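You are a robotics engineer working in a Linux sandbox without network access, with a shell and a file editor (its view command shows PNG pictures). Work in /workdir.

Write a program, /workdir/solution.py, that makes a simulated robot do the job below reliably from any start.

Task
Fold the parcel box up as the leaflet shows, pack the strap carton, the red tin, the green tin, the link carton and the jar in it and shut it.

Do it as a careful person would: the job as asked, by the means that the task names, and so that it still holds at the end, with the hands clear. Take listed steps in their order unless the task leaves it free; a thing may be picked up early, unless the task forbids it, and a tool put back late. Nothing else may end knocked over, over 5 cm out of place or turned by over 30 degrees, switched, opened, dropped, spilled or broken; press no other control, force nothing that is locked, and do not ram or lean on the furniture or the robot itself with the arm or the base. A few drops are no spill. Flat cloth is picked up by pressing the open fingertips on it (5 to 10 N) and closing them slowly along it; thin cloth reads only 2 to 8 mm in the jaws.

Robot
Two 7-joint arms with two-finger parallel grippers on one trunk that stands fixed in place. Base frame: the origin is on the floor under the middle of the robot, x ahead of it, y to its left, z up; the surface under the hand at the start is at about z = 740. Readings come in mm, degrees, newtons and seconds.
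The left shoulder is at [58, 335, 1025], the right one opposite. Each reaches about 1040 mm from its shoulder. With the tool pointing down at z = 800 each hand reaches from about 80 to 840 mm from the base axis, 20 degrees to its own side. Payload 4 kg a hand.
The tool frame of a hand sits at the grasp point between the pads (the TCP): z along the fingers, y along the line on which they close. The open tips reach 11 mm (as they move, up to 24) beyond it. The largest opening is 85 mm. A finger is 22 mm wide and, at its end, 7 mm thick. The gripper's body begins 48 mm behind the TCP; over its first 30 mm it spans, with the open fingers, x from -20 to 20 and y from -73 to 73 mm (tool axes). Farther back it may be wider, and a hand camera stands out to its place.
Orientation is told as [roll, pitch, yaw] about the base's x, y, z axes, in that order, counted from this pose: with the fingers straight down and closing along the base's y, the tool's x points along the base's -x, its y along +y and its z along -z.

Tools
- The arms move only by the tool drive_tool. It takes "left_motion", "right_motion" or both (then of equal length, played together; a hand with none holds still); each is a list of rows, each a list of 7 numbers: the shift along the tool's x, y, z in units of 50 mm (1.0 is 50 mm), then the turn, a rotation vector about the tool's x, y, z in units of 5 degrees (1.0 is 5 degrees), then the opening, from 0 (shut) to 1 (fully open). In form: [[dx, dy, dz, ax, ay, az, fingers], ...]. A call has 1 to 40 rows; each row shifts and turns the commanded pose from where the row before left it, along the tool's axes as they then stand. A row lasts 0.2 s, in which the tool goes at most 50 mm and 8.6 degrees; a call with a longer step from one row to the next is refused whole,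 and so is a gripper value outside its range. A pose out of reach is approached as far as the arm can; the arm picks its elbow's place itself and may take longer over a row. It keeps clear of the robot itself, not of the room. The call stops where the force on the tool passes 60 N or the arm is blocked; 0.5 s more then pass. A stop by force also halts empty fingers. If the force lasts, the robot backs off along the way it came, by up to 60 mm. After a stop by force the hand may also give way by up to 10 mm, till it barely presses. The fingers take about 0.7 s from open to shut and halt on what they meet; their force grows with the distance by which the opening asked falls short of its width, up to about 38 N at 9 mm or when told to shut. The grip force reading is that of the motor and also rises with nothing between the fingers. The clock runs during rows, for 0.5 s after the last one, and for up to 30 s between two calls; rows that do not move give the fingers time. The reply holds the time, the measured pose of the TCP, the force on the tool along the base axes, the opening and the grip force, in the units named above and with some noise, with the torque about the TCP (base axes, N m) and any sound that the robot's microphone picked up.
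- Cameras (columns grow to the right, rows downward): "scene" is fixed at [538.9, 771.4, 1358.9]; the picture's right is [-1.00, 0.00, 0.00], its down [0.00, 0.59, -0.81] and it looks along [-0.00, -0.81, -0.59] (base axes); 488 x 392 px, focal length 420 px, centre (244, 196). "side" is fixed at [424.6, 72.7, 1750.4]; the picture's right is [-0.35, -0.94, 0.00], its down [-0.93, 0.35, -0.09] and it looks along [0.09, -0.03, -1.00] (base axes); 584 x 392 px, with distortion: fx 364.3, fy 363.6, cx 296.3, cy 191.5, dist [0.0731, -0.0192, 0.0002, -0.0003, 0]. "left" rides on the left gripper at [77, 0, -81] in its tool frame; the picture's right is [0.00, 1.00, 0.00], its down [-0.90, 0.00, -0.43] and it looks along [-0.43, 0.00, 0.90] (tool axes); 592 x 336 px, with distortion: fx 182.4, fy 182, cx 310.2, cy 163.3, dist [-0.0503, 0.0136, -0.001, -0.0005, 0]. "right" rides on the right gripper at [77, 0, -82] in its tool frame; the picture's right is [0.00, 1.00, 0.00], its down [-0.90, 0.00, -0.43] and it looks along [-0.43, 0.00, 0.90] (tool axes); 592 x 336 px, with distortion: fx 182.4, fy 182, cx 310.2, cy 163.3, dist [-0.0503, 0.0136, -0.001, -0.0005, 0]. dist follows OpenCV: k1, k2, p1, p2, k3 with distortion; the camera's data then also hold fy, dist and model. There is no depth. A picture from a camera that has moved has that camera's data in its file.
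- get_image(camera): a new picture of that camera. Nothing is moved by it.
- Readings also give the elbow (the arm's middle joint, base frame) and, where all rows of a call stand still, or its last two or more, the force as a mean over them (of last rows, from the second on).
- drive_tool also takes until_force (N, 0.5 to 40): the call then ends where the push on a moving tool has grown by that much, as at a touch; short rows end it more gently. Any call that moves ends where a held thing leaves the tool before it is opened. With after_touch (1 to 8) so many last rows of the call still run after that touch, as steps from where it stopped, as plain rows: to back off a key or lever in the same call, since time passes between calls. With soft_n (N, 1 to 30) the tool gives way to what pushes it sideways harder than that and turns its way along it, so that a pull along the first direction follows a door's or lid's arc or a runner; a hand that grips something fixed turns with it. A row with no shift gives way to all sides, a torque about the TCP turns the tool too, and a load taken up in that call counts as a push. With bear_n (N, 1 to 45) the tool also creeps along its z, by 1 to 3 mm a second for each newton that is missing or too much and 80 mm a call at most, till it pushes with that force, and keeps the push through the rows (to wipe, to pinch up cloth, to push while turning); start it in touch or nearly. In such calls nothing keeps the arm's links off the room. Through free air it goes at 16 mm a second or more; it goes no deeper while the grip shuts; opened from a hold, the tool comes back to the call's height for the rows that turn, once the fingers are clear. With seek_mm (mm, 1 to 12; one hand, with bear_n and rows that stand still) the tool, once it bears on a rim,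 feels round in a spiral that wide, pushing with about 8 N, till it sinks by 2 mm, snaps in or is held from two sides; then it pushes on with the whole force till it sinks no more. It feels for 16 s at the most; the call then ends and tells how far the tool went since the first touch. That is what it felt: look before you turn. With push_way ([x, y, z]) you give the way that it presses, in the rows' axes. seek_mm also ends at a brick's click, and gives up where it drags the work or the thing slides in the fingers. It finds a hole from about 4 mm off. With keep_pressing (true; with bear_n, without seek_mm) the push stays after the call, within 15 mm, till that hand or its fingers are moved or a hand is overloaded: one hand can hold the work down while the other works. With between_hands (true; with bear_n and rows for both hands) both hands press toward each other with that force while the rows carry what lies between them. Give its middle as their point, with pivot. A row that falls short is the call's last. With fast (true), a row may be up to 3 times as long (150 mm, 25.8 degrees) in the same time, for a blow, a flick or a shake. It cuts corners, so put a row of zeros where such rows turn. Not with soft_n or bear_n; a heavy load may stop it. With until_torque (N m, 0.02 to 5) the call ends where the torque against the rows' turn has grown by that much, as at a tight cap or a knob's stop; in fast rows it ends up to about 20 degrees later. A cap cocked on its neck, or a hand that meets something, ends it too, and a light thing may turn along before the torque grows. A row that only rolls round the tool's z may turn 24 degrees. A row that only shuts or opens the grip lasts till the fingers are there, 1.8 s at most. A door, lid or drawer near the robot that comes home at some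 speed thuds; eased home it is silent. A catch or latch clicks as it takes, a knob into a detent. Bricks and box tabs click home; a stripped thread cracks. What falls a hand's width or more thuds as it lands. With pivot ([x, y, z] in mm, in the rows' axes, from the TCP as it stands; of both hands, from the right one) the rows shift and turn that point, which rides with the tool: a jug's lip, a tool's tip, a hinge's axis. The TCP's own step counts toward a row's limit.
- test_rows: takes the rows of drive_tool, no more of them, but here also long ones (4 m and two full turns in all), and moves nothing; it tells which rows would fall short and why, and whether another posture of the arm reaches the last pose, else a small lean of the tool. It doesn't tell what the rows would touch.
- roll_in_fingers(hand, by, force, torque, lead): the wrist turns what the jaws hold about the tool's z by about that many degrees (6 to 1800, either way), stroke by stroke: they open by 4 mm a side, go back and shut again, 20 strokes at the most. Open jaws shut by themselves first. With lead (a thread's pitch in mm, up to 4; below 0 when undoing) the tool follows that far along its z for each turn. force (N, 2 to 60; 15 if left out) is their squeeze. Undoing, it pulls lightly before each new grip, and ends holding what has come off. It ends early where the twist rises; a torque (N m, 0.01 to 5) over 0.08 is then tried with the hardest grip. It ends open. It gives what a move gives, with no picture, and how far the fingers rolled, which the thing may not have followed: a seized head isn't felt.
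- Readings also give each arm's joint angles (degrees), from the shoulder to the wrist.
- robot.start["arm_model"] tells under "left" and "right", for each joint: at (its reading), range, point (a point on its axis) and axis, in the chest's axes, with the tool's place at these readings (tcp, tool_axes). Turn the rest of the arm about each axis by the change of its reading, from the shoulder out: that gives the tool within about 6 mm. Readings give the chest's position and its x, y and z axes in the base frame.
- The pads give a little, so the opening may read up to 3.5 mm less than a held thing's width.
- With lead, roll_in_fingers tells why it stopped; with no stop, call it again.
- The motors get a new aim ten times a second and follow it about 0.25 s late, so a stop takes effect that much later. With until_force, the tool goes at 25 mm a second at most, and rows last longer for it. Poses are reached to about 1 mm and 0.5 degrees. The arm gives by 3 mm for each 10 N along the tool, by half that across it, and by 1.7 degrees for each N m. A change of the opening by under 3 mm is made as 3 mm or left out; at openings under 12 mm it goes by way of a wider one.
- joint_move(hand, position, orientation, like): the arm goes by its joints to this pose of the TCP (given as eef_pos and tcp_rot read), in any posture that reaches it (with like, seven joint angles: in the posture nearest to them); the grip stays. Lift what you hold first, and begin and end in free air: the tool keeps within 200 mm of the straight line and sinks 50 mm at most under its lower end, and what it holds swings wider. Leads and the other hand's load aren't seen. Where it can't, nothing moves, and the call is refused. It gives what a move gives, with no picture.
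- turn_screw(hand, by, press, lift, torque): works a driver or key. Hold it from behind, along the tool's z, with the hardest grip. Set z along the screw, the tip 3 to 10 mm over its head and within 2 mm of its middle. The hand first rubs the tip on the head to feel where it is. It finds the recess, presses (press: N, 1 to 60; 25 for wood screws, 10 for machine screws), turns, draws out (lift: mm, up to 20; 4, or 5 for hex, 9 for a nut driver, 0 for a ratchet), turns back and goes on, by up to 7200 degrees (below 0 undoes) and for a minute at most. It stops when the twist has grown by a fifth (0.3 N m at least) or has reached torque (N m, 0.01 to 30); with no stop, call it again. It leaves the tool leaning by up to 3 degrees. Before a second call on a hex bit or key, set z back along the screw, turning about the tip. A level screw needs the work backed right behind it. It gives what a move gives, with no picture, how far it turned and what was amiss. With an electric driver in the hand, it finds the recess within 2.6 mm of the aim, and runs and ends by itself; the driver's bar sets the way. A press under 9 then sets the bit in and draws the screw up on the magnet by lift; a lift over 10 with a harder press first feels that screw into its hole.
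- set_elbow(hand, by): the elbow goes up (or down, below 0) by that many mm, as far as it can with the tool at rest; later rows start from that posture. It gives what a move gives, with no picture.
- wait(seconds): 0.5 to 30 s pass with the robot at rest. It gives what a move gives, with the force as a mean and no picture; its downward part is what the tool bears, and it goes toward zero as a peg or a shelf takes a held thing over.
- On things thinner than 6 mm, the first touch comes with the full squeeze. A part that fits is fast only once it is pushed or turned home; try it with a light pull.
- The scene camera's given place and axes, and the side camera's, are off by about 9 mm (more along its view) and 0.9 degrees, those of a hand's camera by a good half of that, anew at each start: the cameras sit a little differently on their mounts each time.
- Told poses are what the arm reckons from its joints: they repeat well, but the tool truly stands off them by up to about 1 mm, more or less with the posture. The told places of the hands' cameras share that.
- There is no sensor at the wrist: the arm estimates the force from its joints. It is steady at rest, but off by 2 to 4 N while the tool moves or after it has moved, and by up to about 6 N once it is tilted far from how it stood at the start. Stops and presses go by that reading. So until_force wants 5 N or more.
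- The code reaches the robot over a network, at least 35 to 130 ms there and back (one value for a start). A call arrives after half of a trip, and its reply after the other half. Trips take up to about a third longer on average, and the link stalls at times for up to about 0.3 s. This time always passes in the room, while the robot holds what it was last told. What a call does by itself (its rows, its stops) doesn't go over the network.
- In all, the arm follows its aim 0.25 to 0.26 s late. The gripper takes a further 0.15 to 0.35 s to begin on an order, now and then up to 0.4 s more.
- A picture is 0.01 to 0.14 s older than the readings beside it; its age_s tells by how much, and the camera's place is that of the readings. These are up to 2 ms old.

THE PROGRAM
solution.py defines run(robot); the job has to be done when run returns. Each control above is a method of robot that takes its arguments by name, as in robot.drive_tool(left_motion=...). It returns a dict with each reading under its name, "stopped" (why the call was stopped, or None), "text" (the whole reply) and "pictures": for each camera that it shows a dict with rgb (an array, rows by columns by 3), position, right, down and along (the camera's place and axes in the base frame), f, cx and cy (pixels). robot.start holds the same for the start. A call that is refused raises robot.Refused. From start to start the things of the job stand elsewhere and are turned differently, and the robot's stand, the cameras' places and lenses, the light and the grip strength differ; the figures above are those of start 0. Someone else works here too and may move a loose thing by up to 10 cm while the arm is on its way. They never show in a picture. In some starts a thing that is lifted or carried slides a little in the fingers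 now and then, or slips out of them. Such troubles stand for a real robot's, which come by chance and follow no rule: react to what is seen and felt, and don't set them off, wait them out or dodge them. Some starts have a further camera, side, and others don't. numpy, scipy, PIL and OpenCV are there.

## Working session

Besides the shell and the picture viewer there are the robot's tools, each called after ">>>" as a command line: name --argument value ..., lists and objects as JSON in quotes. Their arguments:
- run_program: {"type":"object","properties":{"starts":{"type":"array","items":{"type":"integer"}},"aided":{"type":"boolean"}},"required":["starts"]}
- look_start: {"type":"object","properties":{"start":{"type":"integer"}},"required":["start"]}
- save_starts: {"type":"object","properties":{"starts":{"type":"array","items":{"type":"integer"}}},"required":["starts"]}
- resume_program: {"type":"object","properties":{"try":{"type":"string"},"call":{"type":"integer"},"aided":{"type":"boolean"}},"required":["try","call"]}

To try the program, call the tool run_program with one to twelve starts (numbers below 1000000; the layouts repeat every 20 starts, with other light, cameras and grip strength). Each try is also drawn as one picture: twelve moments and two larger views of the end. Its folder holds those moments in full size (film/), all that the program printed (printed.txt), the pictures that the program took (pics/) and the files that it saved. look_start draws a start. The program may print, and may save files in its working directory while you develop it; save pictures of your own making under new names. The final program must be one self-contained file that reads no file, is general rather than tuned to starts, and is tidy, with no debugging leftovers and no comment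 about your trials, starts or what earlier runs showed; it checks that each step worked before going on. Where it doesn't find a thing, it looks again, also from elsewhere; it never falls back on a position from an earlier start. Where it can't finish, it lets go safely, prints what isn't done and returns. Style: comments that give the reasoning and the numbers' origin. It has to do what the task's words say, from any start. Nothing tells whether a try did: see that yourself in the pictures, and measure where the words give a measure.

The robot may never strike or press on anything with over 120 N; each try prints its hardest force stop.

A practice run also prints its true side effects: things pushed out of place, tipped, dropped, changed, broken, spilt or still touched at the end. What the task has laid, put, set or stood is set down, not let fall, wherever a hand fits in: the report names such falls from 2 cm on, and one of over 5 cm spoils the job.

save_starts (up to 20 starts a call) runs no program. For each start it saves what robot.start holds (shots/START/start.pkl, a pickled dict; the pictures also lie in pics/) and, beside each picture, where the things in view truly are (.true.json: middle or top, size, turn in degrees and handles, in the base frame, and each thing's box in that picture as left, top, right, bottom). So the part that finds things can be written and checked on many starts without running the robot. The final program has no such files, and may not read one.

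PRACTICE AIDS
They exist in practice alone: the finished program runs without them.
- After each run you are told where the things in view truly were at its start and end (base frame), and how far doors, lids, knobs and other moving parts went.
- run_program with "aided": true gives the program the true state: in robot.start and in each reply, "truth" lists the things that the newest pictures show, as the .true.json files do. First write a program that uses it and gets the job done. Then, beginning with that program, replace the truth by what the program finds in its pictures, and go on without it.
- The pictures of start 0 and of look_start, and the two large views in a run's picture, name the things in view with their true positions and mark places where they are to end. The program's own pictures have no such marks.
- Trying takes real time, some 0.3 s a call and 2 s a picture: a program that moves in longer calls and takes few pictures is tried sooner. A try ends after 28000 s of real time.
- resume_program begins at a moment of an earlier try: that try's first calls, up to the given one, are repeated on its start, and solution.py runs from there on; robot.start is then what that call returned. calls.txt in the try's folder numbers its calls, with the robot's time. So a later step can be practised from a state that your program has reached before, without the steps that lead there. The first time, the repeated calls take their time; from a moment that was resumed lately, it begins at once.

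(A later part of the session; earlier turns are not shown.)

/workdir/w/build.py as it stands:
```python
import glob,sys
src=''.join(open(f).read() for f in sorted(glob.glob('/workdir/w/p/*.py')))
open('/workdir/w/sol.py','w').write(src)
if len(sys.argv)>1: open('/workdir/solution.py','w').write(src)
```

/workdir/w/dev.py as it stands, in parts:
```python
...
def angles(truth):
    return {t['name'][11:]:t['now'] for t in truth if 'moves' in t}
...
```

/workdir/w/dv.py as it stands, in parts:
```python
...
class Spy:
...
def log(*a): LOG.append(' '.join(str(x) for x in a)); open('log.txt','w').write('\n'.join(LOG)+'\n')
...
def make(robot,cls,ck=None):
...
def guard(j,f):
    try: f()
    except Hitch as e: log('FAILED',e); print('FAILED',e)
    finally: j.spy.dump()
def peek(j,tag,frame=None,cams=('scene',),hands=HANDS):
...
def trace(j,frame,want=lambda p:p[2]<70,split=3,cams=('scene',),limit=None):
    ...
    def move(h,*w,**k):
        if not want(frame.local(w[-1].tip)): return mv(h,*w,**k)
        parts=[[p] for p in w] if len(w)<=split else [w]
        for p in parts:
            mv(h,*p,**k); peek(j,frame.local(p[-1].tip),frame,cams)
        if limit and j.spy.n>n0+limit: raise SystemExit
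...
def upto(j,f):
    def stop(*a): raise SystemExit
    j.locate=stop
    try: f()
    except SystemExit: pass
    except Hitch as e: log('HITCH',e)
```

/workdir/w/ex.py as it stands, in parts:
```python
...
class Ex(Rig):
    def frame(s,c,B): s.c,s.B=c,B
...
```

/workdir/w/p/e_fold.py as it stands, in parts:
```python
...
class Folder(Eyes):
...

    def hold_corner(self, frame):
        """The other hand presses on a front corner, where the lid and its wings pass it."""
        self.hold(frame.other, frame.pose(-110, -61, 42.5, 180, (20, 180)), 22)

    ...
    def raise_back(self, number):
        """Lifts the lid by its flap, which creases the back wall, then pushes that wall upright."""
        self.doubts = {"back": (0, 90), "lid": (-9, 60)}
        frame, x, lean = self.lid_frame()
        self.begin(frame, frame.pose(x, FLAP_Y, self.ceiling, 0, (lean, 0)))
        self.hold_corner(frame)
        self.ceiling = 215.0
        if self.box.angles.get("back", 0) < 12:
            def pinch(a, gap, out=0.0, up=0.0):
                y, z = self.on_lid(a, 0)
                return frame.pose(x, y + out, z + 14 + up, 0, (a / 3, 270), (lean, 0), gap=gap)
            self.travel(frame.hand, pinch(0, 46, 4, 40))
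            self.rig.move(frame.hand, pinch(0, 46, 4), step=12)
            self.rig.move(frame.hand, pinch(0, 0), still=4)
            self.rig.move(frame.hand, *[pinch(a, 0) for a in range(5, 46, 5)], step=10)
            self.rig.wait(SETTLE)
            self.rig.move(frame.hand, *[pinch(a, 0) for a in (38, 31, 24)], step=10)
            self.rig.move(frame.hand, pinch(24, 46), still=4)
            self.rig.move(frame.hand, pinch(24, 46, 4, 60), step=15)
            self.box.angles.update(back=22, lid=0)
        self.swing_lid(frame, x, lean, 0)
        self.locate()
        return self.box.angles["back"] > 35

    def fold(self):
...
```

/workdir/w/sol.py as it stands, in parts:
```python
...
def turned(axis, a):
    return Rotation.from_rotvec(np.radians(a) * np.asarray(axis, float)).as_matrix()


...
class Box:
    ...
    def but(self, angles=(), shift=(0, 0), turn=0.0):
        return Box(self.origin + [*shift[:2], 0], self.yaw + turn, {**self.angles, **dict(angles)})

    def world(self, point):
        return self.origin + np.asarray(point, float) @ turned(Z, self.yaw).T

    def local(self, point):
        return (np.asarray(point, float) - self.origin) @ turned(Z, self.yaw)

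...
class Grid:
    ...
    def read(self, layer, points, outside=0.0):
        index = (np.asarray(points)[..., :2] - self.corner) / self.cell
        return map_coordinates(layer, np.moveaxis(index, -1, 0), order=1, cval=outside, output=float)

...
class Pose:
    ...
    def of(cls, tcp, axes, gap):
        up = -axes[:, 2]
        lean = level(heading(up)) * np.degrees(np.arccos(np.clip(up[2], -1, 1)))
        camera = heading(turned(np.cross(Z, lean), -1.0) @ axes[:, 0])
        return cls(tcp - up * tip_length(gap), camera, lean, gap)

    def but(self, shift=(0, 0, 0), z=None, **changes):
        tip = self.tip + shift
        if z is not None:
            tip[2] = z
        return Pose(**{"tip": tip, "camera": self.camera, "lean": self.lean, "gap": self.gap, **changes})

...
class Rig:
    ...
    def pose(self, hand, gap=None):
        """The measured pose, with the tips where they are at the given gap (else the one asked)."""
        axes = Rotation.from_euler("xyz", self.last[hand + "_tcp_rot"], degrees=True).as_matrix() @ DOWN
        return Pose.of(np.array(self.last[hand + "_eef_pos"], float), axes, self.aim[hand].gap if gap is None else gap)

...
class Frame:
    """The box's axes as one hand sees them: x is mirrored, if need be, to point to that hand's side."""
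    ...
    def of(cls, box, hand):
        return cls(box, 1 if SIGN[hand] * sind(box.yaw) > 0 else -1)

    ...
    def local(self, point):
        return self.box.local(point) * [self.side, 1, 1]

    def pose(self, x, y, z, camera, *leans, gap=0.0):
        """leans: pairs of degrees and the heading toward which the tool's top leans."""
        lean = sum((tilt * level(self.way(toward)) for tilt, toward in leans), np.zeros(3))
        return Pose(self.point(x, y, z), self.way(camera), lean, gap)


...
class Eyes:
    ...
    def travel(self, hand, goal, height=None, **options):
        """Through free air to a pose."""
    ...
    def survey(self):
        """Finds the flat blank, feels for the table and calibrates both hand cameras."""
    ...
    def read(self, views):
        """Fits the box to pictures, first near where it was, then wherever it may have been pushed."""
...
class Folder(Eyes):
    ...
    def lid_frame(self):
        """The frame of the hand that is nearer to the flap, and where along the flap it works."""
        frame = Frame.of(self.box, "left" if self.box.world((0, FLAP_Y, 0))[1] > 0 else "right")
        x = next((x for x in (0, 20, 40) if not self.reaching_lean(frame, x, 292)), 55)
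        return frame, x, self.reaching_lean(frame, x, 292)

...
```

View /workdir/runs/061_start0/film.png

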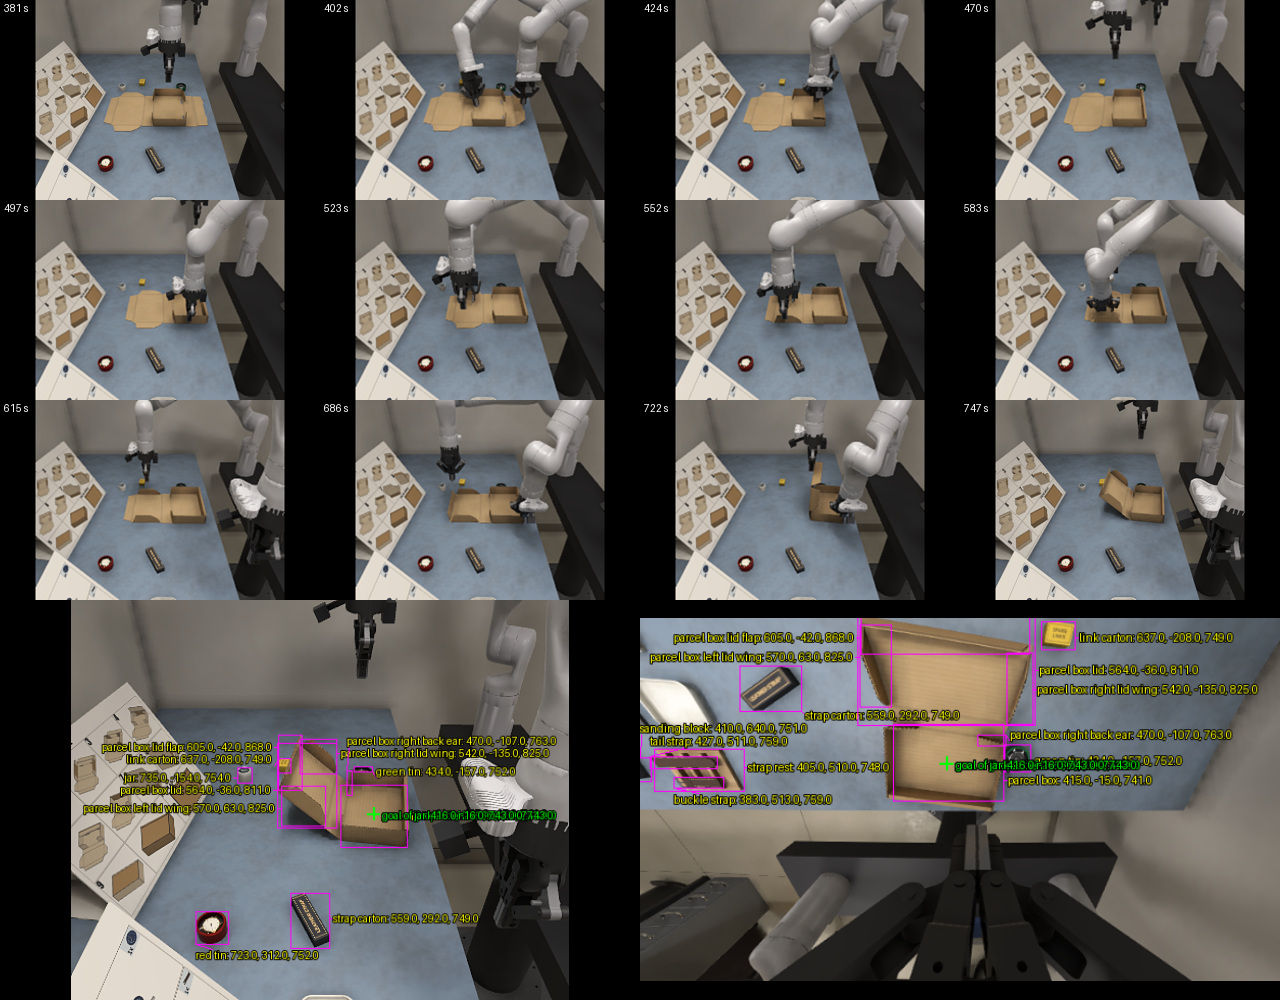

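```bash
cd /workdir/w; cat > ../solution.py <<'E'
import sys; sys.path.insert(0,'/workdir/w')
from dv import *
import dv
def run(robot):
    j=make(robot,Folder,'/workdir/runs/061_start0/ck11.pkl')
    dv.HIDE+=['side','front ear','f','t','i']
    trace(j,j.lid_frame()[0],split=30,want=lambda p:p[2]<175,cams=('scene','side'))
    upto(j,j.fold)
E
```

```text
(no output)
```

>>> resume_program --try "runs/061_start0" --call 310 --aided true

```text
start 0: the program ran to its end; ended at 761 s after 123 calls; force stops 0; side effects: post roll is still touched; post left side is still touched; picture: runs/062_start0/film.png
truly, at the start (base frame, mm): parcel box middle [448.0, 89.0, 741.0], turned -124.0 degrees; strap carton middle [559.0, 292.0, 749.0], turned -64.0 degrees; parcel box inside top [449.0, 88.0, 743.0], turned -124.0 degrees; red tin middle [723.0, 312.0, 752.0], turned -42.0 degrees; green tin middle [434.0, -157.0, 752.0], turned 77.0 degrees; link carton middle [637.0, -208.0, 749.0], turned -95.0 degrees; jar middle [735.0, -154.0, 754.0], turned 5.0 degrees; parcel box left side middle [521.0, 194.0, 741.0], turned to 0.0 degrees (shut 90.0, open 0.0); parcel box left front ear middle [444.0, 247.0, 741.0], turned to -0.0 degrees (shut 90.0, open 0.0); parcel box left back ear middle [595.0, 143.0, 741.0], turned to 0.0 degrees (shut 90.0, open 0.0); parcel box right lid wing middle [529.0, -110.0, 741.0], turned to 0.0 degrees (shut 90.0, open 0.0); parcel box front wall middle [373.0, 140.0, 741.0], turned to -0.0 degrees (shut 90.0, open 0.0); parcel box wall top middle [353.0, 154.0, 741.0], turned to -0.0 degrees (shut 90.0, open 0.0); parcel box inner wall middle [333.0, 168.0, 741.0], turned to -0.0 degrees (shut 90.0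, open 0.0); parcel box right back ear middle [450.0, -68.0, 741.0], turned to 0.0 degrees (shut 90.0, open 0.0); parcel box back wall middle [523.0, 37.0, 741.0], turned to -0.0 degrees (shut 90.0, open 0.0)
truly, at the end (base frame, mm): parcel box middle [412.0, -17.0, 742.0], turned -99.0 degrees; strap carton middle [559.0, 292.0, 749.0], turned -64.0 degrees; parcel box inside top [413.0, -17.0, 743.0], turned -99.0 degrees; red tin middle [723.0, 312.0, 752.0], turned -42.0 degrees; green tin middle [434.0, -157.0, 752.0], turned 77.0 degrees; link carton middle [637.0, -208.0, 749.0], turned -95.0 degrees; jar middle [735.0, -154.0, 754.0], turned 5.0 degrees; parcel box left side middle [429.0, 89.0, 763.0], turned to 89.3 degrees (shut 90.0, open 0.0); parcel box lid flap middle [601.0, -48.0, 868.0], turned to 73.9 degrees (shut 90.0, open 0.0); parcel box wall top middle [346.0, -6.0, 785.0], turned to 90.6 degrees (shut 90.0, open 0.0); parcel box inner wall middle [350.0, -6.0, 764.0], turned to 88.4 degrees (shut 90.0, open 0.0); parcel box front wall middle [343.0, -5.0, 763.0], turned to 89.3 degrees (shut 90.0, open 0.0); parcel box left back ear middle [492.0, 54.0, 763.0], turned to 84.9 degrees (shut 90.0, open 0.0); parcel box lid middle [560.0, -41.0, 811.0], turned to 0.6 degrees (shut 90.0, open 0.0); parcel box right lid wing middle [536.0, -139.0, 825.0], turned to 94.3 degrees (shut 90.0, open 0.0); parcel box back wall middle [496.0, -31.0, 756.0], turned to 39.9 degrees (shut 90.0, open 0.0)
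truly, parts that move: parcel box left side turns from 90 (shut) to 0 (open) degrees: 0 at the start, 0 to 89.5 on the way, 89.3 at the end; parcel box left front ear turns from 90 (shut) to 0 (open) degrees: -0 at the start, -0 to -0 on the way, -0 at the end; parcel box left back ear turns from 90 (shut) to 0 (open) degrees: 0 at the start, 0 to 88.8 on the way, 84.9 at the end; parcel box right lid wing turns from 90 (shut) to 0 (open) degrees: 0 at the start, 0 to 94.4 on the way, 94.3 at the end; parcel box front wall turns from 90 (shut) to 0 (open) degrees: -0 at the start, -0 to 89.3 on the way, 89.3 at the end; parcel box wall top turns from 90 (shut) to 0 (open) degrees: -0 at the start, -0 to 90.7 on the way, 90.6 at the end; parcel box inner wall turns from 90 (shut) to 0 (open) degrees: -0 at the start, -0 to 88.4 on the way, 88.4 at the end; parcel box right back ear turns from 90 (shut) to 0 (open) degrees: 0 at the start, 0 to 82.3 on the way, 82.3 at the end
```

```bash
/workdir/w/lg | sed 's/W[-+]=[0-9]*//g'
```

```text
== /workdir/runs/062_start0
STEP 11 call 310 t=676 raising the back wall []
  [ 67.8 134.1 195. ] n313 | [-0.1  1.6  2. ] -0.0 t0 
  [ 61.4 187.  152.5] n316 | [-0.1  1.6  2. ] -0.0 t0  
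  [ 55. 240. 110.] n319 r[ 55.  240.1 108.7] F[-0.7 -1.2  2.2] | [-0.1  1.6  2. ] -0.0 t0  
  [ 55. 240. 110.] n322 r[ 54.7 240.1 108.7] F[-0.4 -1.3  2. ] | [-0.1  1.6  2. ] -0.0 t0  
  [-474.5  -93.4  230. ] n325 r[ 54.7 240.1 108.8] F[-0.4 -1.3  2. ] | [-0.1  1.6  2. ] -0.0 t0  
  [-292.3  -77.2  170. ] n328 r[ 54.9 240.1 108.7] F[ 0.6 -2.5  2. ] | [-0.1  1.6  2. ] -0.0 t0  
  [-110.  -61.  110.] n331 l[-109.6  -60.   110.5] F[-1.5 -1.9 -0.3] r[ 54.9 240.1 108.7] F[ 0.8 -2.6  1. ] | [-0.1  1.6  2. ] -0.0 t0  
  [-110.   -61.    51.3] n334 l[-109.9  -59.9   51.4] F[-0.7 -2.2  0.7] r[ 54.6 240.1 108.9] F[-0.1 -1.8  0.7] | [-0.1  1.6  2. ] -0.0 t0  
  [-110.   -61.    38.9] n337 l[-108.8  -59.8   43.4] F[-1.2 -4.1  9.4] r[ 54.7 240.  108.9] F[-0.1 -1.9  0.8] | [-0.1  1.6  2. ] -0.0 t0  
  [-110.   -61.    31.6] n340 l[-108.6  -59.6   43.1] F[-3.4 -7.  26.6] r[ 54.7 239.8 109.1] F[-0.1 -1.9  0.8] | [0.9 1.6 2. ] -0.0 t0  
  [ 55. 240. 215.] n343 l[-108.5  -59.5   43. ] F[-2.8 -6.5 26.8] | [0.9 1.6 2. ] -0.0 t0 
  [ 55. 244. 215.] n346 l[-108.4  -59.4   43. ] F[-2.9 -6.4 26.4] | [0.9 1.6 2. ] -0.0 t0 
  [ 55. 244.  54.] n349 l[-108.3  -59.2   43. ] F[-2.5 -6.2 26.3] r[ 55.5 244.9  53. ] F[ 1.5 -0.1  0.4] g46.3 | [0.9 1.6 2. ] -0.0 t0  
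  [ 55. 244.  14.] n352 l[-108.   -59.1   43. ] F[-2.2 -6.  26.1] r[ 55.  244.1  12.2] F[ 0.4 -0.1  1.1] g46.3 | [0.9 1.6 2. ] -0.0 t0 
  [ 55. 240.  14.] n355 l[-107.9  -59.1   43. ] F[-2.2 -5.9 26.2] r[ 55.6 241.9  14.4] F[1.5 2.9 2.9] g2.9 | [0.9 1.6 2. ] -0.0 t0 
  [ 55.  239.5  28.9] n358 l[-108.  -59.   43.] F[-2.4 -5.9 26.4] r[ 56.7 240.7  27.7] F[3.9 0.4 1. ] g2.9 | [0.9 1.6 2. ] -0.0 t0 back=2 lid=2 
  [ 55.  237.7  43.7] n361 l[-108.2  -59.    43. ] F[-2.4 -5.9 26.6] r[ 55.9 238.7  42.8] F[1.  0.9 0.4] g2.9 | [0.9 1.6 2. ] -0.0 t0 back=6 lid=5 
  [ 55.  234.6  58.3] n364 l[-108.  -59.   43.] F[-2.6 -5.9 26.7] r[ 55.3 235.4  57.6] F[2.3 3.3 0.3] g2.9 | [0.9 2.6 2. ] -0.0 t0 back=9 lid=8 
  [ 55.  230.2  72.6] n367 l[-108.1  -59.    43. ] F[-2.4 -5.7 26.2] r[ 54.9 231.   71.4] F[ 1.8  0.8 -0.6] g2.9 | [0.9 2.6 2. ] -0.0 t0 lid=10  
  [ 55.  224.6  86.4] n370 l[-107.9  -59.2   43. ] F[-2.6 -5.9 25.7] r[ 55.8 225.2  84.7] F[ 1.4  1.2 -1.5] g2.9 | [0.9 2.6 2. ] -0.0 t1 lid=12  
  [ 55.  217.8  99.7] n373 l[-108.   -59.3   43. ] F[-3.  -6.2 25.9] r[ 55.4 218.4  98.9] F[ 2.   0.7 -1.3] g2.9 | [0.9 2.6 3. ] -0.0 t1 lid=12  
  [ 55.  209.9 112.4] n376 l[-107.8  -59.2   43. ] F[-2.4 -5.6 25.7] r[ 55.6 210.5 110.5] F[ 1.6 -0.1 -0.7] g2.9 | [0.9 2.6 3. ] -0.0 t1 lid=12  
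  [ 55.  201.  124.3] n379 l[-107.8  -59.3   43. ] F[-2.7 -5.9 24.4] r[ 55.8 201.7 122.8] F[-0.2 -0.1 -1.5] g2.9 | [1.9 2.6 3. ] -0.0 t1 lid=14  
  [ 55.  191.  135.4] n382 l[-107.9  -59.3   43. ] F[-3.  -6.2 25.3] r[ 56.  192.1 134.2] F[ 1.  -0.3 -0.3] g2.9 | [1.9 2.6 4. ] -0.0 t1 lid=14  
  [ 55.  204.7 119.6] n386 l[-107.5  -58.2   43.3] F[-1.9 -4.9 24.3] r[ 55.3 205.7 118.4] F[ 0.9 -1.3  1.4] g3.1 | [1.9 3.6 2. ] -0.0 t0 lid=8  
  [ 55.  216.3 102.3] n389 l[-107.5  -58.    43.3] F[-2.3 -4.4 23.8] r[ 56.  217.1 101.3] F[ 2.1 -0.1  1. ] g3.1 | [1.9 3.6 2. ] -0.0 t0 lid=6  
  [ 55.  225.8  83.7] n392 l[-107.4  -57.9   43.3] F[-2.1 -4.1 23.3] r[ 55.9 227.3  82.7] F[3.1 1.2 1.9] g3.1 | [1.9 3.6 2. ] -0.0 t0 lid=4  
  [ 55.  225.8  83.7] n395 l[-107.5  -57.9   43.3] F[-2.1 -4.3 23.8] r[ 54.9 226.4  82.6] F[-0.4  0.5  0.6] g46.0 | [1.9 3.6 2. ] -0.0 t0 back=13 
  [ 55.  229.8 143.7] n398 l[-107.4  -57.9   43.3] F[-1.9 -4.1 23.8] | [1.9 3.6 2. ] -0.0 t0 back=13 
  [ 55.  229.8 215. ] n401 l[-107.4  -57.8   43.3] F[-1.9 -4.3 23.9] | [1.9 3.6 2. ] -0.0 t0 back=13 
  [ 55.  246.4 215. ] n404 l[-107.3  -57.8   43.3] F[-1.4 -3.9 23.5] | [1.9 3.6 2. ] -0.0 t0 back=13 
  [ 55. 263. 215.] n407 l[-107.3  -57.8   43.3] F[-2.  -3.8 24. ] | [1.9 3.6 2. ] -0.0 t0 back=13 
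  [ 55.  263.   24.2] n410 l[-107.2  -57.7   43.3] F[-1.6 -3.8 23.3] r[ 54.4 264.2  23.2] F[1.4 0.7 1.5] | [1.9 3.6 2. ] -0.0 t0  
  [ 55.  233.6  40.4] n413 l[-107.4  -58.    43.3] F[-2.1 -4.2 23.7] r[ 61.4 242.5  43.5] F[ 5.1 10.2  4.2] | [3.  0.6 1. ] -1.0 t0 lid=3  
  [ 55.  215.9  73.4] n416 l[-107.7  -58.4   43.2] F[-2.2 -4.8 24.6] r[ 56.1 218.7  73.2] F[1.7 3.4 1.9] | [ 5.  -3.3  2. ] -3.0 t0 lid=8  
  [ 55.  192.9 102.4] n419 l[-107.8  -58.4   43.2] F[-2.3 -4.7 24.8] r[ 55.1 194.7 100.6] F[ 1.6  1.9 -0.9] | [ 5.  -3.3  2. ] -3.0 t0 lid=11  
  [ 55.  165.5 126.5] n422 l[-108.2  -58.4   42.8] F[-3.5 -5.  24.7] r[ 54.3 166.5 124.7] F[ 0.2  1.4 -1.4] | [ 6.1 -5.3  3. ] -4.0 t1 lid=12  
  [ 55.  134.7 144.7] n425 l[-108.   -58.3   42.8] F[-3.3 -4.7 24.3] | [ 7.1 -7.3  3. ] -5.0 t1 lid=11  
  [ 55.  101.8 156.6] n428 l[-107.7  -58.1   42.8] F[-3.5 -4.9 24.3] | [ 8.1 -9.3  3. ] -6.0 t1 lid=11  
  [ 55.   68.1 162. ] n431 l[-107.8  -57.9   42.8] F[-3.8 -4.4 23.4] | [ 10.2 -13.2   3. ] -8.0 t1 lid=10  
```

```bash
cd /workdir/w; python3 - <<'E'
s=open('p/e_fold.py').read()
s=s.replace('''    def hold_corner(self, frame):
''','''    def hold_front(self, frame):
        """The other hand grips the front wall, so that the box can neither turn nor tip."""
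        grip = frame.pose(-55, -65.5, 18, 180, (12, 180))
        self.travel(frame.other, grip.but(Z * 44, gap=36))
        self.rig.move(frame.other, grip.but(gap=36), step=12)
        self.rig.move(frame.other, grip, still=5)
        self.rig.move(frame.other, grip.but(-3 * Z))

    def hold_corner(self, frame):
''')
s=s.replace('''        self.hold_corner(frame)
        self.ceiling = 215.0''','''        self.hold_front(frame)
        self.ceiling = 215.0''').replace("self.box.angles.update(back=22, lid=0)","self.box.angles.update(back=18, lid=0)")
open('p/e_fold.py','w').write(s)
E
python3 build.py
cat > ../solution.py <<'E'
import sys; sys.path.insert(0,'/workdir/w')
from dv import *
def run(robot):
    j=make(robot,Folder)
    guard(j,lambda:(j.survey(),j.fold()))
E
```

```text
(no output)
```

>>> run_program --starts '[7,1,5,14]' --aided true

```text
start 7: the program ran to its end; ended at 659 s after 276 calls; force stops 0; side effects: none; picture: runs/063_start7/film.png
truly, at the start (base frame, mm): parcel box middle [565.0, -55.0, 741.0], turned 83.0 degrees; strap carton middle [576.0, 240.0, 749.0], turned 97.0 degrees; parcel box inside top [564.0, -55.0, 743.0], turned 83.0 degrees; red tin middle [447.0, 220.0, 752.0], turned -68.0 degrees; green tin middle [468.0, -247.0, 752.0], turned 31.0 degrees; link carton middle [745.0, -194.0, 749.0], turned 52.0 degrees; jar middle [549.0, -268.0, 754.0], turned -35.0 degrees; parcel box right back ear middle [492.0, 83.0, 741.0], turned to 0.0 degrees (shut 90.0, open 0.0); parcel box right side middle [582.0, 72.0, 741.0], turned to 0.0 degrees (shut 90.0, open 0.0); parcel box right lid wing middle [403.0, 85.0, 741.0], turned to 0.0 degrees (shut 90.0, open 0.0); parcel box left back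 ear middle [460.0, -171.0, 741.0], turned to 0.0 degrees (shut 90.0, open 0.0); parcel box left side middle [549.0, -182.0, 741.0], turned to 0.0 degrees (shut 90.0, open 0.0); parcel box right front ear middle [674.0, 60.0, 741.0], turned to -0.0 degrees (shut 90.0, open 0.0); parcel box back wall middle [475.0, -44.0, 741.0], turned to -0.0 degrees (shut 90.0, open 0.0); parcel box left lid wing middle [373.0, -150.0, 741.0], turned to 0.0 degrees (shut 90.0, open 0.0); parcel box left front ear middle [641.0, -194.0, 741.0], turned to -0.0 degrees (shut 90.0, open 0.0)
truly, at the end (base frame, mm): parcel box middle [456.0, 15.0, 742.0], turned 91.0 degrees; strap carton middle [576.0, 240.0, 749.0], turned 97.0 degrees; parcel box inside top [454.0, 14.0, 743.0], turned 91.0 degrees; red tin middle [447.0, 220.0, 752.0], turned -68.0 degrees; green tin middle [407.0, -204.0, 752.0], turned 38.0 degrees; link carton middle [745.0, -194.0, 749.0], turned 52.0 degrees; jar middle [549.0, -268.0, 754.0], turned -35.0 degrees; parcel box right side middle [455.0, 123.0, 763.0], turned to 83.5 degrees (shut 90.0, open 0.0); parcel box right back ear middle [387.0, 99.0, 766.0], turned to 83.5 degrees (shut 90.0, open 0.0); parcel box inner wall middle [540.0, 15.0, 793.0], turned to 34.0 degrees (shut 90.0, open 0.0); parcel box right front ear middle [524.0, 97.0, 766.0], turned to 83.7 degrees (shut 90.0, open 0.0); parcel box wall top middle [555.0, 15.0, 775.0], turned to 55.9 degrees (shut 90.0, open 0.0); parcel box front wall middle [541.0, 15.0, 757.0], turned to 44.3 degrees (shut 90.0, open 0.0); parcel box back wall middle [365.0, 14.0, 742.0], turned to -0.8 degrees (shut 90.0, open 0.0); parcel box left back ear middle [387.0, -74.0, 768.0], turned to 81.0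 degrees (shut 90.0, open 0.0); parcel box left front ear middle [528.0, -70.0, 769.0], turned to 79.1 degrees (shut 90.0, open 0.0)
truly, parts that move: parcel box right back ear turns from 90 (shut) to 0 (open) degrees: 0 at the start, -27.9 to 143.2 on the way, 83.5 at the end; parcel box right side turns from 90 (shut) to 0 (open) degrees: 0 at the start, 0 to 146.6 on the way, 83.5 at the end; parcel box right lid wing turns from 90 (shut) to 0 (open) degrees: 0 at the start, 0 to 0 on the way, 0 at the end; parcel box left back ear turns from 90 (shut) to 0 (open) degrees: 0 at the start, -26.3 to 138.9 on the way, 81 at the end; parcel box left side turns from 90 (shut) to 0 (open) degrees: 0 at the start, 0 to 145.5 on the way, 76.6 at the end; parcel box right front ear turns from 90 (shut) to 0 (open) degrees: -0 at the start, -27.9 to 142.9 on the way, 83.7 at the end; parcel box back wall turns from 90 (shut) to 0 (open) degrees: -0 at the start, -2.3 to 0.6 on the way, -0.8 at the end; parcel box left lid wing turns from 90 (shut) to 0 (open) degrees: 0 at the start, 0 to 0 on the way, 0 at the end
folding the front: the holding hand found nothing to press on
folding the front: something is in the hand's way
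FAILED folding the front did not work

start 1: the program ran to its end; ended at 811 s after 334 calls; force stops 0; side effects: none; picture: runs/063_start1/film.png
truly, at the start (base frame, mm): parcel box middle [499.0, -126.0, 741.0], turned 68.0 degrees; strap carton middle [643.0, 75.0, 749.0], turned 33.0 degrees; parcel box inside top [497.0, -125.0, 743.0], turned 68.0 degrees; red tin middle [400.0, 125.0, 752.0], turned 15.0 degrees; green tin middle [313.0, -398.0, 752.0], turned -61.0 degrees; link carton middle [452.0, -329.0, 749.0], turned 171.0 degrees; jar middle [335.0, -295.0, 754.0], turned 106.0 degrees; parcel box right lid wing middle [377.0, 51.0, 741.0], turned to 0.0 degrees (shut 90.0, open 0.0); parcel box right back ear middle [463.0, 27.0, 741.0], turned to 0.0 degrees (shut 90.0, open 0.0); parcel box lid middle [335.0, -60.0, 741.0], turned to -0.0 degrees (shut 90.0, open 0.0); parcel box back wall middle [414.0, -92.0, 741.0], turned to -0.0 degrees (shut 90.0, open 0.0); parcel box lid flap middle [260.0, -29.0, 741.0], turned to 0.0 degrees (shut 90.0, open 0.0); parcel box right side middle [547.0, -7.0, 741.0], turned to 0.0 degrees (shut 90.0, open 0.0); parcel box left lid wing middle [288.0, -168.0, 741.0], turned to 0.0 degrees (shut 90.0, open 0.0); parcel box left back ear middle [367.0, -211.0, 741.0], turned to 0.0 degrees (shut 90.0, open 0.0); parcel box left front ear middle [537.0, -279.0, 741.0], turned to -0.0 degrees (shut 90.0, open 0.0)
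truly, at the end (base frame, mm): parcel box middle [569.0, -70.0, 741.0], turned 91.0 degrees; strap carton middle [643.0, 78.0, 749.0], turned 30.0 degrees; parcel box inside top [568.0, -70.0, 743.0], turned 91.0 degrees; red tin middle [400.0, 125.0, 752.0], turned 15.0 degrees; green tin middle [313.0, -398.0, 752.0], turned -61.0 degrees; link carton middle [452.0, -329.0, 749.0], turned 171.0 degrees; jar middle [335.0, -295.0, 754.0], turned 106.0 degrees; sanding block middle [360.0, 490.0, 751.0], turned -10.0 degrees; tail strap middle [377.0, 361.0, 759.0], turned -90.0 degrees; buckle strap middle [333.0, 363.0, 759.0], turned -90.0 degrees; parcel box lid flap middle [383.0, -74.0, 875.0], turned to 70.8 degrees (shut 90.0, open 0.0); parcel box left lid wing middle [434.0, -173.0, 828.0], turned to 96.3 degrees (shut 90.0, open 0.0); strap rest middle [355.0, 360.0, 748.0], turned -90.0 degrees; deep steel case middle [472.0, 550.0, 768.0], turned -90.0 degrees; parcel box lid middle [422.0, -74.0, 815.0], turned to 0.6 degrees (shut 90.0, open 0.0); parcel box wall top middle [635.0, -69.0, 785.0], turned to 80.0 degrees (shut 90.0, open 0.0)
truly, parts that move: parcel box right lid wing turns from 90 (shut) to 0 (open) degrees: 0 at the start, 0 to 158.2 on the way, 93.3 at the end; parcel box right back ear turns from 90 (shut) to 0 (open) degrees: 0 at the start, -26.2 to 141.9 on the way, 84.7 at the end; parcel box lid turns from 90 (shut) to 0 (open) degrees: -0 at the start, -0.7 to 14.5 on the way, 0.6 at the end; parcel box back wall turns from 90 (shut) to 0 (open) degrees: -0 at the start, -0.2 to 43.1 on the way, 42.9 at the end; parcel box lid flap turns from 90 (shut) to 0 (open) degrees: 0 at the start, 0 to 121.2 on the way, 70.8 at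 the end; parcel box right side turns from 90 (shut) to 0 (open) degrees: 0 at the start, 0 to 145.4 on the way, 88.8 at the end; parcel box left lid wing turns from 90 (shut) to 0 (open) degrees: 0 at the start, 0 to 163.1 on the way, 96.3 at the end; parcel box left back ear turns from 90 (shut) to 0 (open) degrees: 0 at the start, -30.3 to 138.5 on the way, 80.4 at the end

start 5: the program ran to its end; ended at 616 s after 255 calls; force stops 0; side effects: none; picture: runs/063_start5/film.png
truly, at the start (base frame, mm): parcel box middle [444.0, -42.0, 741.0], turned -102.0 degrees; strap carton middle [380.0, 196.0, 749.0], turned -115.0 degrees; parcel box inside top [446.0, -42.0, 743.0], turned -102.0 degrees; red tin middle [611.0, 256.0, 752.0], turned -151.0 degrees; green tin middle [448.0, -223.0, 752.0], turned 117.0 degrees; link carton middle [684.0, -258.0, 749.0], turned -71.0 degrees; jar middle [435.0, -393.0, 754.0], turned 143.0 degrees; parcel box left back ear middle [559.0, 64.0, 741.0], turned to 0.0 degrees (shut 90.0, open 0.0); parcel box left side middle [471.0, 83.0, 741.0], turned to 0.0 degrees (shut 90.0, open 0.0); parcel box left lid wing middle [644.0, 36.0, 741.0], turned to 0.0 degrees (shut 90.0, open 0.0); parcel box back wall middle [533.0, -61.0, 741.0], turned to -0.0 degrees (shut 90.0, open 0.0); parcel box left front ear middle [380.0, 102.0, 741.0], turned to -0.0 degrees (shut 90.0, open 0.0); parcel box right back ear middle [506.0, -186.0, 741.0], turned to 0.0 degrees (shut 90.0, open 0.0); parcel box right lid wing middle [595.0, -195.0, 741.0], turned to 0.0 degrees (shut 90.0, open 0.0); parcel box lid middle [617.0, -79.0, 741.0], turned to -0.0 degrees (shut 90.0, open 0.0); parcel box right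 side middle [417.0, -167.0, 741.0], turned to 0.0 degrees (shut 90.0, open 0.0)
truly, at the end (base frame, mm): parcel box middle [494.0, 7.0, 742.0], turned -90.0 degrees; strap carton middle [380.0, 196.0, 749.0], turned -115.0 degrees; parcel box inside top [495.0, 7.0, 743.0], turned -90.0 degrees; red tin middle [611.0, 256.0, 752.0], turned -151.0 degrees; green tin middle [448.0, -223.0, 752.0], turned 117.0 degrees; link carton middle [684.0, -258.0, 749.0], turned -71.0 degrees; jar middle [435.0, -393.0, 754.0], turned 143.0 degrees; parcel box left side middle [493.0, 114.0, 763.0], turned to 86.5 degrees (shut 90.0, open 0.0); parcel box left back ear middle [561.0, 91.0, 764.0], turned to 84.5 degrees (shut 90.0, open 0.0); parcel box inner wall middle [419.0, 6.0, 791.0], turned to 44.6 degrees (shut 90.0, open 0.0); parcel box left front ear middle [425.0, 87.0, 765.0], turned to 84.5 degrees (shut 90.0, open 0.0); parcel box wall top middle [399.0, 6.0, 779.0], turned to 56.6 degrees (shut 90.0, open 0.0); parcel box front wall middle [411.0, 6.0, 759.0], turned to 52.5 degrees (shut 90.0, open 0.0); parcel box back wall middle [584.0, 7.0, 742.0], turned to -0.2 degrees (shut 90.0, open 0.0); parcel box right back ear middle [562.0, -76.0, 764.0], turned to 84.6 degrees (shut 90.0, open 0.0); parcel box right front ear middle [426.0, -74.0, 764.0], turned to 85.5 degrees (shut 90.0, open 0.0)
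truly, parts that move: parcel box left back ear turns from 90 (shut) to 0 (open) degrees: 0 at the start, -29.4 to 144.8 on the way, 84.5 at the end; parcel box left side turns from 90 (shut) to 0 (open) degrees: 0 at the start, 0 to 147 on the way, 86.5 at the end; parcel box left lid wing turns from 90 (shut) to 0 (open) degrees: 0 at the start, 0 to 0.1 on the way, 0.1 at the end; parcel box back wall turns from 90 (shut) to 0 (open) degrees: -0 at the start, -0.2 to 1.1 on the way, -0.2 at the end; parcel box left front ear turns from 90 (shut) to 0 (open) degrees: -0 at the start, -29.5 to 141.9 on the way, 84.5 at the end; parcel box right back ear turns from 90 (shut) to 0 (open) degrees: 0 at the start, -40.4 to 145.9 on the way, 84.6 at the end; parcel box right lid wing turns from 90 (shut) to 0 (open) degrees: 0 at the start, 0 to 0 on the way, 0 at the end; parcel box lid turns from 90 (shut) to 0 (open) degrees: -0 at the start, -0.2 to 0.1 on the way, -0 at the end
folding the front: the holding hand found nothing to press on
folding the front: the holding hand found nothing to press on
FAILED folding the front did not work

start 14: the program ran to its end; ended at 724 s after 315 calls; force stops 0; side effects: none; picture: runs/063_start14/film.png
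truly, at the start (base frame, mm): parcel box middle [450.0, 6.0, 741.0], turned -77.0 degrees; strap carton middle [335.0, 326.0, 749.0], turned 93.0 degrees; parcel box inside top [452.0, 7.0, 743.0], turned -77.0 degrees; red tin middle [504.0, 238.0, 752.0], turned -92.0 degrees; green tin middle [542.0, -335.0, 752.0], turned -51.0 degrees; link carton middle [437.0, -252.0, 749.0], turned -9.0 degrees; jar middle [436.0, -362.0, 754.0], turned -96.0 degrees; parcel box left back ear middle [510.0, 151.0, 741.0], turned to 0.0 degrees (shut 90.0, open 0.0); parcel box left lid wing middle [599.0, 161.0, 741.0], turned to 0.0 degrees (shut 90.0, open 0.0); parcel box left side middle [422.0, 131.0, 741.0], turned to 0.0 degrees (shut 90.0, open 0.0); parcel box back wall middle [539.0, 26.0, 741.0], turned to -0.0 degrees (shut 90.0, open 0.0); parcel box lid middle [622.0, 45.0, 741.0], turned to -0.0 degrees (shut 90.0, open 0.0); parcel box lid flap middle [701.0, 63.0, 741.0], turned to 0.0 degrees (shut 90.0, open 0.0); parcel box left front ear middle [331.0, 111.0, 741.0], turned to -0.0 degrees (shut 90.0, open 0.0); parcel box front wall middle [361.0, -14.0, 741.0], turned to -0.0 degrees (shut 90.0, open 0.0); parcel box right front ear middle [388.0, -139.0, 741.0], turned to -0.0 degrees (shut 90.0, open 0.0)
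truly, at the end (base frame, mm): parcel box middle [425.0, 6.0, 741.0], turned -89.0 degrees; strap carton middle [335.0, 326.0, 749.0], turned 93.0 degrees; parcel box inside top [427.0, 6.0, 743.0], turned -89.0 degrees; red tin middle [504.0, 238.0, 752.0], turned -92.0 degrees; green tin middle [542.0, -335.0, 752.0], turned -51.0 degrees; link carton middle [437.0, -252.0, 749.0], turned -9.0 degrees; jar middle [436.0, -362.0, 754.0], turned -96.0 degrees; parcel box lid flap middle [607.0, 10.0, 877.0], turned to 75.3 degrees (shut 90.0, open 0.0); parcel box left lid wing middle [559.0, 110.0, 830.0], turned to 94.9 degrees (shut 90.0, open 0.0); parcel box lid middle [571.0, 9.0, 817.0], turned to 0.6 degrees (shut 90.0, open 0.0); parcel box wall top middle [359.0, 5.0, 785.0], turned to 88.6 degrees (shut 90.0, open 0.0); parcel box left back ear middle [491.0, 90.0, 763.0], turned to 85.5 degrees (shut 90.0, open 0.0); parcel box left side middle [423.0, 113.0, 763.0], turned to 89.3 degrees (shut 90.0, open 0.0); parcel box right lid wing middle [563.0, -92.0, 830.0], turned to 94.9 degrees (shut 90.0, open 0.0); parcel box left front ear middle [358.0, 85.0, 763.0], turned to 89.5 degrees (shut 90.0, open 0.0); parcel box back wall middle [510.0, 8.0, 757.0], turned to 44.2 degrees (shut 90.0, open 0.0)
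truly, parts that move: parcel box left back ear turns from 90 (shut) to 0 (open) degrees: 0 at the start, -29.6 to 143.6 on the way, 85.5 at the end; parcel box left lid wing turns from 90 (shut) to 0 (open) degrees: 0 at the start, 0 to 161 on the way, 94.9 at the end; parcel box left side turns from 90 (shut) to 0 (open) degrees: 0 at the start, 0 to 147 on the way, 89.3 at the end; parcel box back wall turns from 90 (shut) to 0 (open) degrees: -0 at the start, -0.2 to 44.5 on the way, 44.2 at the end; parcel box lid turns from 90 (shut) to 0 (open) degrees: -0 at the start, -0.1 to 12.6 on the way, 0.6 at the end; parcel box lid flap turns from 90 (shut) to 0 (open) degrees: 0 at the start, 0 to 128.7 on the way, 75.3 at the end; parcel box left front ear turns from 90 (shut) to 0 (open) degrees: -0 at the start, -29.6 to 141.2 on the way, 89.5 at the end; parcel box front wall turns from 90 (shut) to 0 (open) degrees: -0 at the start, -0 to 90.9 on the way, 89.3 at the end
```

```bash
/workdir/w/lg 4 | cut -c1-220
```

```text
== /workdir/runs/063_start1
STEP 1 call 29 t=66 folding a side [-1]
  pic9 n54 share 1.00 box [ 500.5 -125.2] 68.1 err [ 0.4 -0.4] -0.1 S-=86(86) FE-=-14(-14) BE-=-13(-14)
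STEP 2 call 54 t=126 folding a side [1]
  pic11 n79 share 1.00 box [ 501.6 -125.5] 68.0 err [-0.3 -0.6] 0.0 S+=86(85) FE+=-12 BE+=-11
STEP 3 call 79 t=184 folding two ears [1]
  pic13 n105 share 1.00 box [ 501.7 -125.5] 68.0 err [-0.4 -0.5] 0.0 S+=86 FE+=93 BE+=83(84)
STEP 4 call 105 t=268 folding two ears [-1]
  pic15 n130 share 0.99 box [ 504.5 -127.2] 68.0 err [-0.6 -0.7] -0.0 S-=87(87) FE-=89(85) BE-=82(81)
STEP 5 call 130 t=349 sliding the box []
  pic19 n144 share 1.00 box [ 505.3 -127.6] 68.1 err [-0.5  0.1] -0.1
  pic21 n156 share 0.98 box [484.1 -65.9] 90.3 err [-1.1 -0.9] -0.3
STEP 6 call 156 t=393 folding the front []
   TXT 181 heard: click, click
  pic23 n190 share 1.00 box [485.4 -73.7] 90.9 err [-0.3 -0.5] 0.1 front=89(89)
STEP 7 call 190 t=471 sliding the box []
  pic27 n204 share 0.98 box [486. -75.] 90.6 err [ 1. -0.] 0.4
  pic29 n216 share 0.97 box [565.5 -72.3] 91.1 err [-0.7 -0.5] -0.1
STEP 8 call 216 t=515 folding a wing [-1]
  pic31 n240 share 1.00 box [567.  -72.4] 91.0 err [-1.6 -1. ] -0.0 W-=97(96)
STEP 9 call 240 t=569 folding a wing [1]
  pic33 n265 share 1.00 box [567.9 -71.7] 90.9 err [-1.3 -2. ] 0.1 W+=94
STEP 10 call 265 t=626 folding the flap []
  pic35 n288 share 1.00 box [568.8 -69.9] 91.3 err [-1.2 -1.2] -0.3 flap=16(16)
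 RETRY 1
  pic37 n307 share 1.00 box [567.7 -68.3] 91.1 err [-0.7 -1.3] -0.1 flap=72(71)
STEP 11 call 307 t=727 raising the back wall []
  pic39 n334 share 1.00 box [570.3 -69.4] 91.7 err [-0.5  1.3] -0.7 back=42 lid=0(1)
== /workdir/runs/063_start14
STEP 1 call 29 t=64 folding a side [-1]
  pic9 n54 share 1.00 box [450.8   5.6] 283.0 err [-0.3  0.3] 0.0 S-=87(86) FE-=-14(-13) BE-=-13(-13)
STEP 2 call 54 t=116 folding a side [1]
  pic11 n79 share 1.00 box [452.3   6. ] 282.9 err [-0.1 -0.3] 0.1 S+=86(86) FE+=-12 BE+=-12
STEP 3 call 79 t=170 folding two ears [1]
  pic13 n105 share 1.00 box [454.5   5.7] 282.7 err [-0.2  0.6] 0.3 S+=87(86) FE+=88(84) BE+=84(83)
STEP 4 call 105 t=252 folding two ears [-1]
  pic15 n130 share 1.00 box [456.2   6.7] 282.8 err [-0.3 -0.1] 0.2 S-=87(87) FE-=86(82) BE-=87(84)
STEP 5 call 130 t=328 sliding the box []
  pic19 n143 share 1.00 box [455.6   7.2] 282.8 err [0.3 0.4] 0.2
  pic21 n156 share 1.00 box [456.3   6.3] 270.2 err [ 0.3 -0.3] -0.2
STEP 6 call 156 t=369 folding the front []
   TXT 182 heard: click, click
  pic23 n191 share 1.00 box [457.7   6.7] 270.2 err [-0.3  0.3] -0.2 front=89(89)
STEP 7 call 191 t=449 sliding the box []
  pic27 n204 share 1.00 box [457.1   7.5] 270.1 err [0.5 0.9] -0.1
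  pic29 n217 share 1.00 box [408.4   7. ] 270.4 err [-0.   0.6] -0.4
STEP 8 call 217 t=492 folding a wing [-1]
  pic31 n241 share 0.99 box [412.6   7. ] 270.6 err [-0.   0.4] -0.6 W-=96(95)
STEP 9 call 241 t=545 folding a wing [1]
  pic33 n266 share 1.00 box [414.4   6. ] 270.7 err [-0.   0.6] 0.3 W+=95(95)
STEP 10 call 266 t=602 folding the flap []
  pic35 n289 share 1.00 box [421.2   5.3] 271.2 err [-0.7  0.8] -0.2 flap=75(75)
STEP 11 call 289 t=653 raising the back wall []
  pic37 n315 share 1.00 box [424.8   6.2] 271.4 err [0.2 0.2] -0.4 back=45(44) lid=0(1)
== /workdir/runs/063_start5
STEP 1 call 29 t=65 folding a side [-1]
  pic9 n53 share 1.00 box [444.2 -43.2] 258.0 err [-0.4  0.8] -0.0 S-=87 FE-=-13 BE-=-13
STEP 2 call 53 t=119 folding a side [1]
  pic11 n77 share 1.00 box [445.7 -42.5] 257.8 err [-0.8  1.1] 0.2 S+=87(87) FE+=-18(-18) BE+=-17(-18)
STEP 3 call 77 t=172 folding two ears [1]
  pic13 n102 share 1.00 box [448.6 -43.3] 257.5 err [-0.6  1.3] -0.5 S+=88(88) FE+=87(83) BE+=86(85)
STEP 4 call 102 t=252 folding two ears [-1]
  pic15 n128 share 1.00 box [449.2 -43.3] 257.6 err [-0.4  0.7] 0.4 S-=88 FE-=87 BE-=87(85) FE+=87(81)
STEP 5 call 128 t=335 sliding the box []
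  pic19 n142 share 1.00 box [448.8 -43.2] 257.5 err [-0.4  1.1] 0.5 FE+=87(81)
  pic21 n154 share 1.00 box [509.2  -3. ] 269.7 err [-0.   0.8] 0.3 FE+=87(81)
STEP 6 call 154 t=378 folding the front []
 HITCH the holding hand found nothing to press on ['File "/workdir/w/sol.py", line 975, in fold_front', 'File "/workdir/w/sol.py", line 959, in lock_front']
  pic23 n187 share 0.99 box [508.6  -0.8] 270.2 err [-0.8  1.4] -0.2 FE+=87(81) front=0(0)
 RETRY 1
 HITCH the holding hand found nothing to press on ['File "/workdir/w/sol.py", line 975, in fold_front', 'File "/workdir/w/sol.py", line 959, in lock_front']
  pic25 n220 share 1.00 box [503.5   3.6] 270.8 err [-0.4  1.5] 0.2 FE+=87(83) front=12(14)
 RETRY 2
  pic27 n255 share 0.99 box [492.9   5.5] 270.5 err [-1.5  1.1] -0.5 front=53(52)
FAILED folding the front did not work
== /workdir/runs/063_start7
STEP 1 call 29 t=65 folding a side [-1]
  pic9 n54 share 1.00 box [569.3 -54.7] 82.5 err [0.7 0.4] 0.5 S-=0(0) FE-=0(0) BE-=2(0)
 RETRY 1
  pic11 n78 share 1.00 box [572.6 -53. ] 82.7 err [ 0.  -0.4] 0.3 S-=85(85) FE-=-10(-11) BE-=-11(-11)
STEP 2 call 78 t=177 folding a side [1]
  pic13 n104 share 1.00 box [573.7 -53.6] 82.6 err [ 0.6 -0.2] 0.4 S+=86(86) FE+=-12 BE+=-12
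STEP 3 call 104 t=237 folding two ears [1]
  pic15 n130 share 1.00 box [574.3 -51.9] 82.5 err [-0.2  0.3] 0.5 S+=87 FE+=87(84) BE+=86(84)
STEP 4 call 130 t=320 folding two ears [-1]
  pic17 n155 share 0.99 box [577.3 -52.8] 82.6 err [ 0.9 -0.6] 0.4 S-=86(86) FE-=84(81) BE-=82(82)
STEP 5 call 155 t=399 sliding the box []
  pic21 n169 share 0.99 box [576.8 -52.3] 82.6 err [ 0.5 -1.1] 0.4
  pic23 n182 share 0.98 box [486.3  10.5] 90.1 err [-0.5 -0.7] -0.1 FE+=87(78)
STEP 6 call 182 t=448 folding the front []
 HITCH the holding hand found nothing to press on ['File "/workdir/w/sol.py", line 975, in fold_front', 'File "/workdir/w/sol.py", line 959, in lock_front']
  pic25 n216 share 0.98 box [485.7   8.4] 90.2 err [-0.4 -0.3] -0.2 FE+=86(78) front=6(5)
 RETRY 1
  pic27 n250 share 0.99 box [475.8  13.5] 91.4 err [-0.5 -2.1] 0.6 front=50(52)
 RETRY 2
 HITCH something is in the hand's way ['File "/workdir/w/sol.py", line 975, in fold_front', 'File "/workdir/w/sol.py", line 959, in lock_front', 'File "/workdir/w/sol.py", line 738, in hold']
  pic29 n276 share 0.98 box [457.3  14. ] 90.4 err [1.  1.3] 0.6 FE-=84(79) front=49(44)
FAILED folding the front did not work
```

```bash
cd /workdir/w; cat > ../solution.py <<'E'
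import sys; sys.path.insert(0,'/workdir/w')
from dv import *
import dv
def run(robot):
    j=make(robot,Folder,'/workdir/runs/063_start5/ck6.pkl')
    dv.HIDE+=['side','front ear']
    frame=Frame.of(j.box,"left" if j.box.world((0, -120, 0))[1] > 0 else "right")
    mv=j.rig.move
    def move(h,*w,**k):
        mv(h,*w,**k)
        if frame.local(w[-1].tip)[2]<40:
            peek(j,frame.local(w[-1].tip),frame,('scene','side')); log('      lean',j.rig.pose(h).lean@turned(Z,j.box.yaw),j.rig.last[h+'_ft_torque'])
        if j.spy.n>185: raise SystemExit
    j.rig.move=move
    upto(j,j.fold)
E
```

```text
(no output)
```

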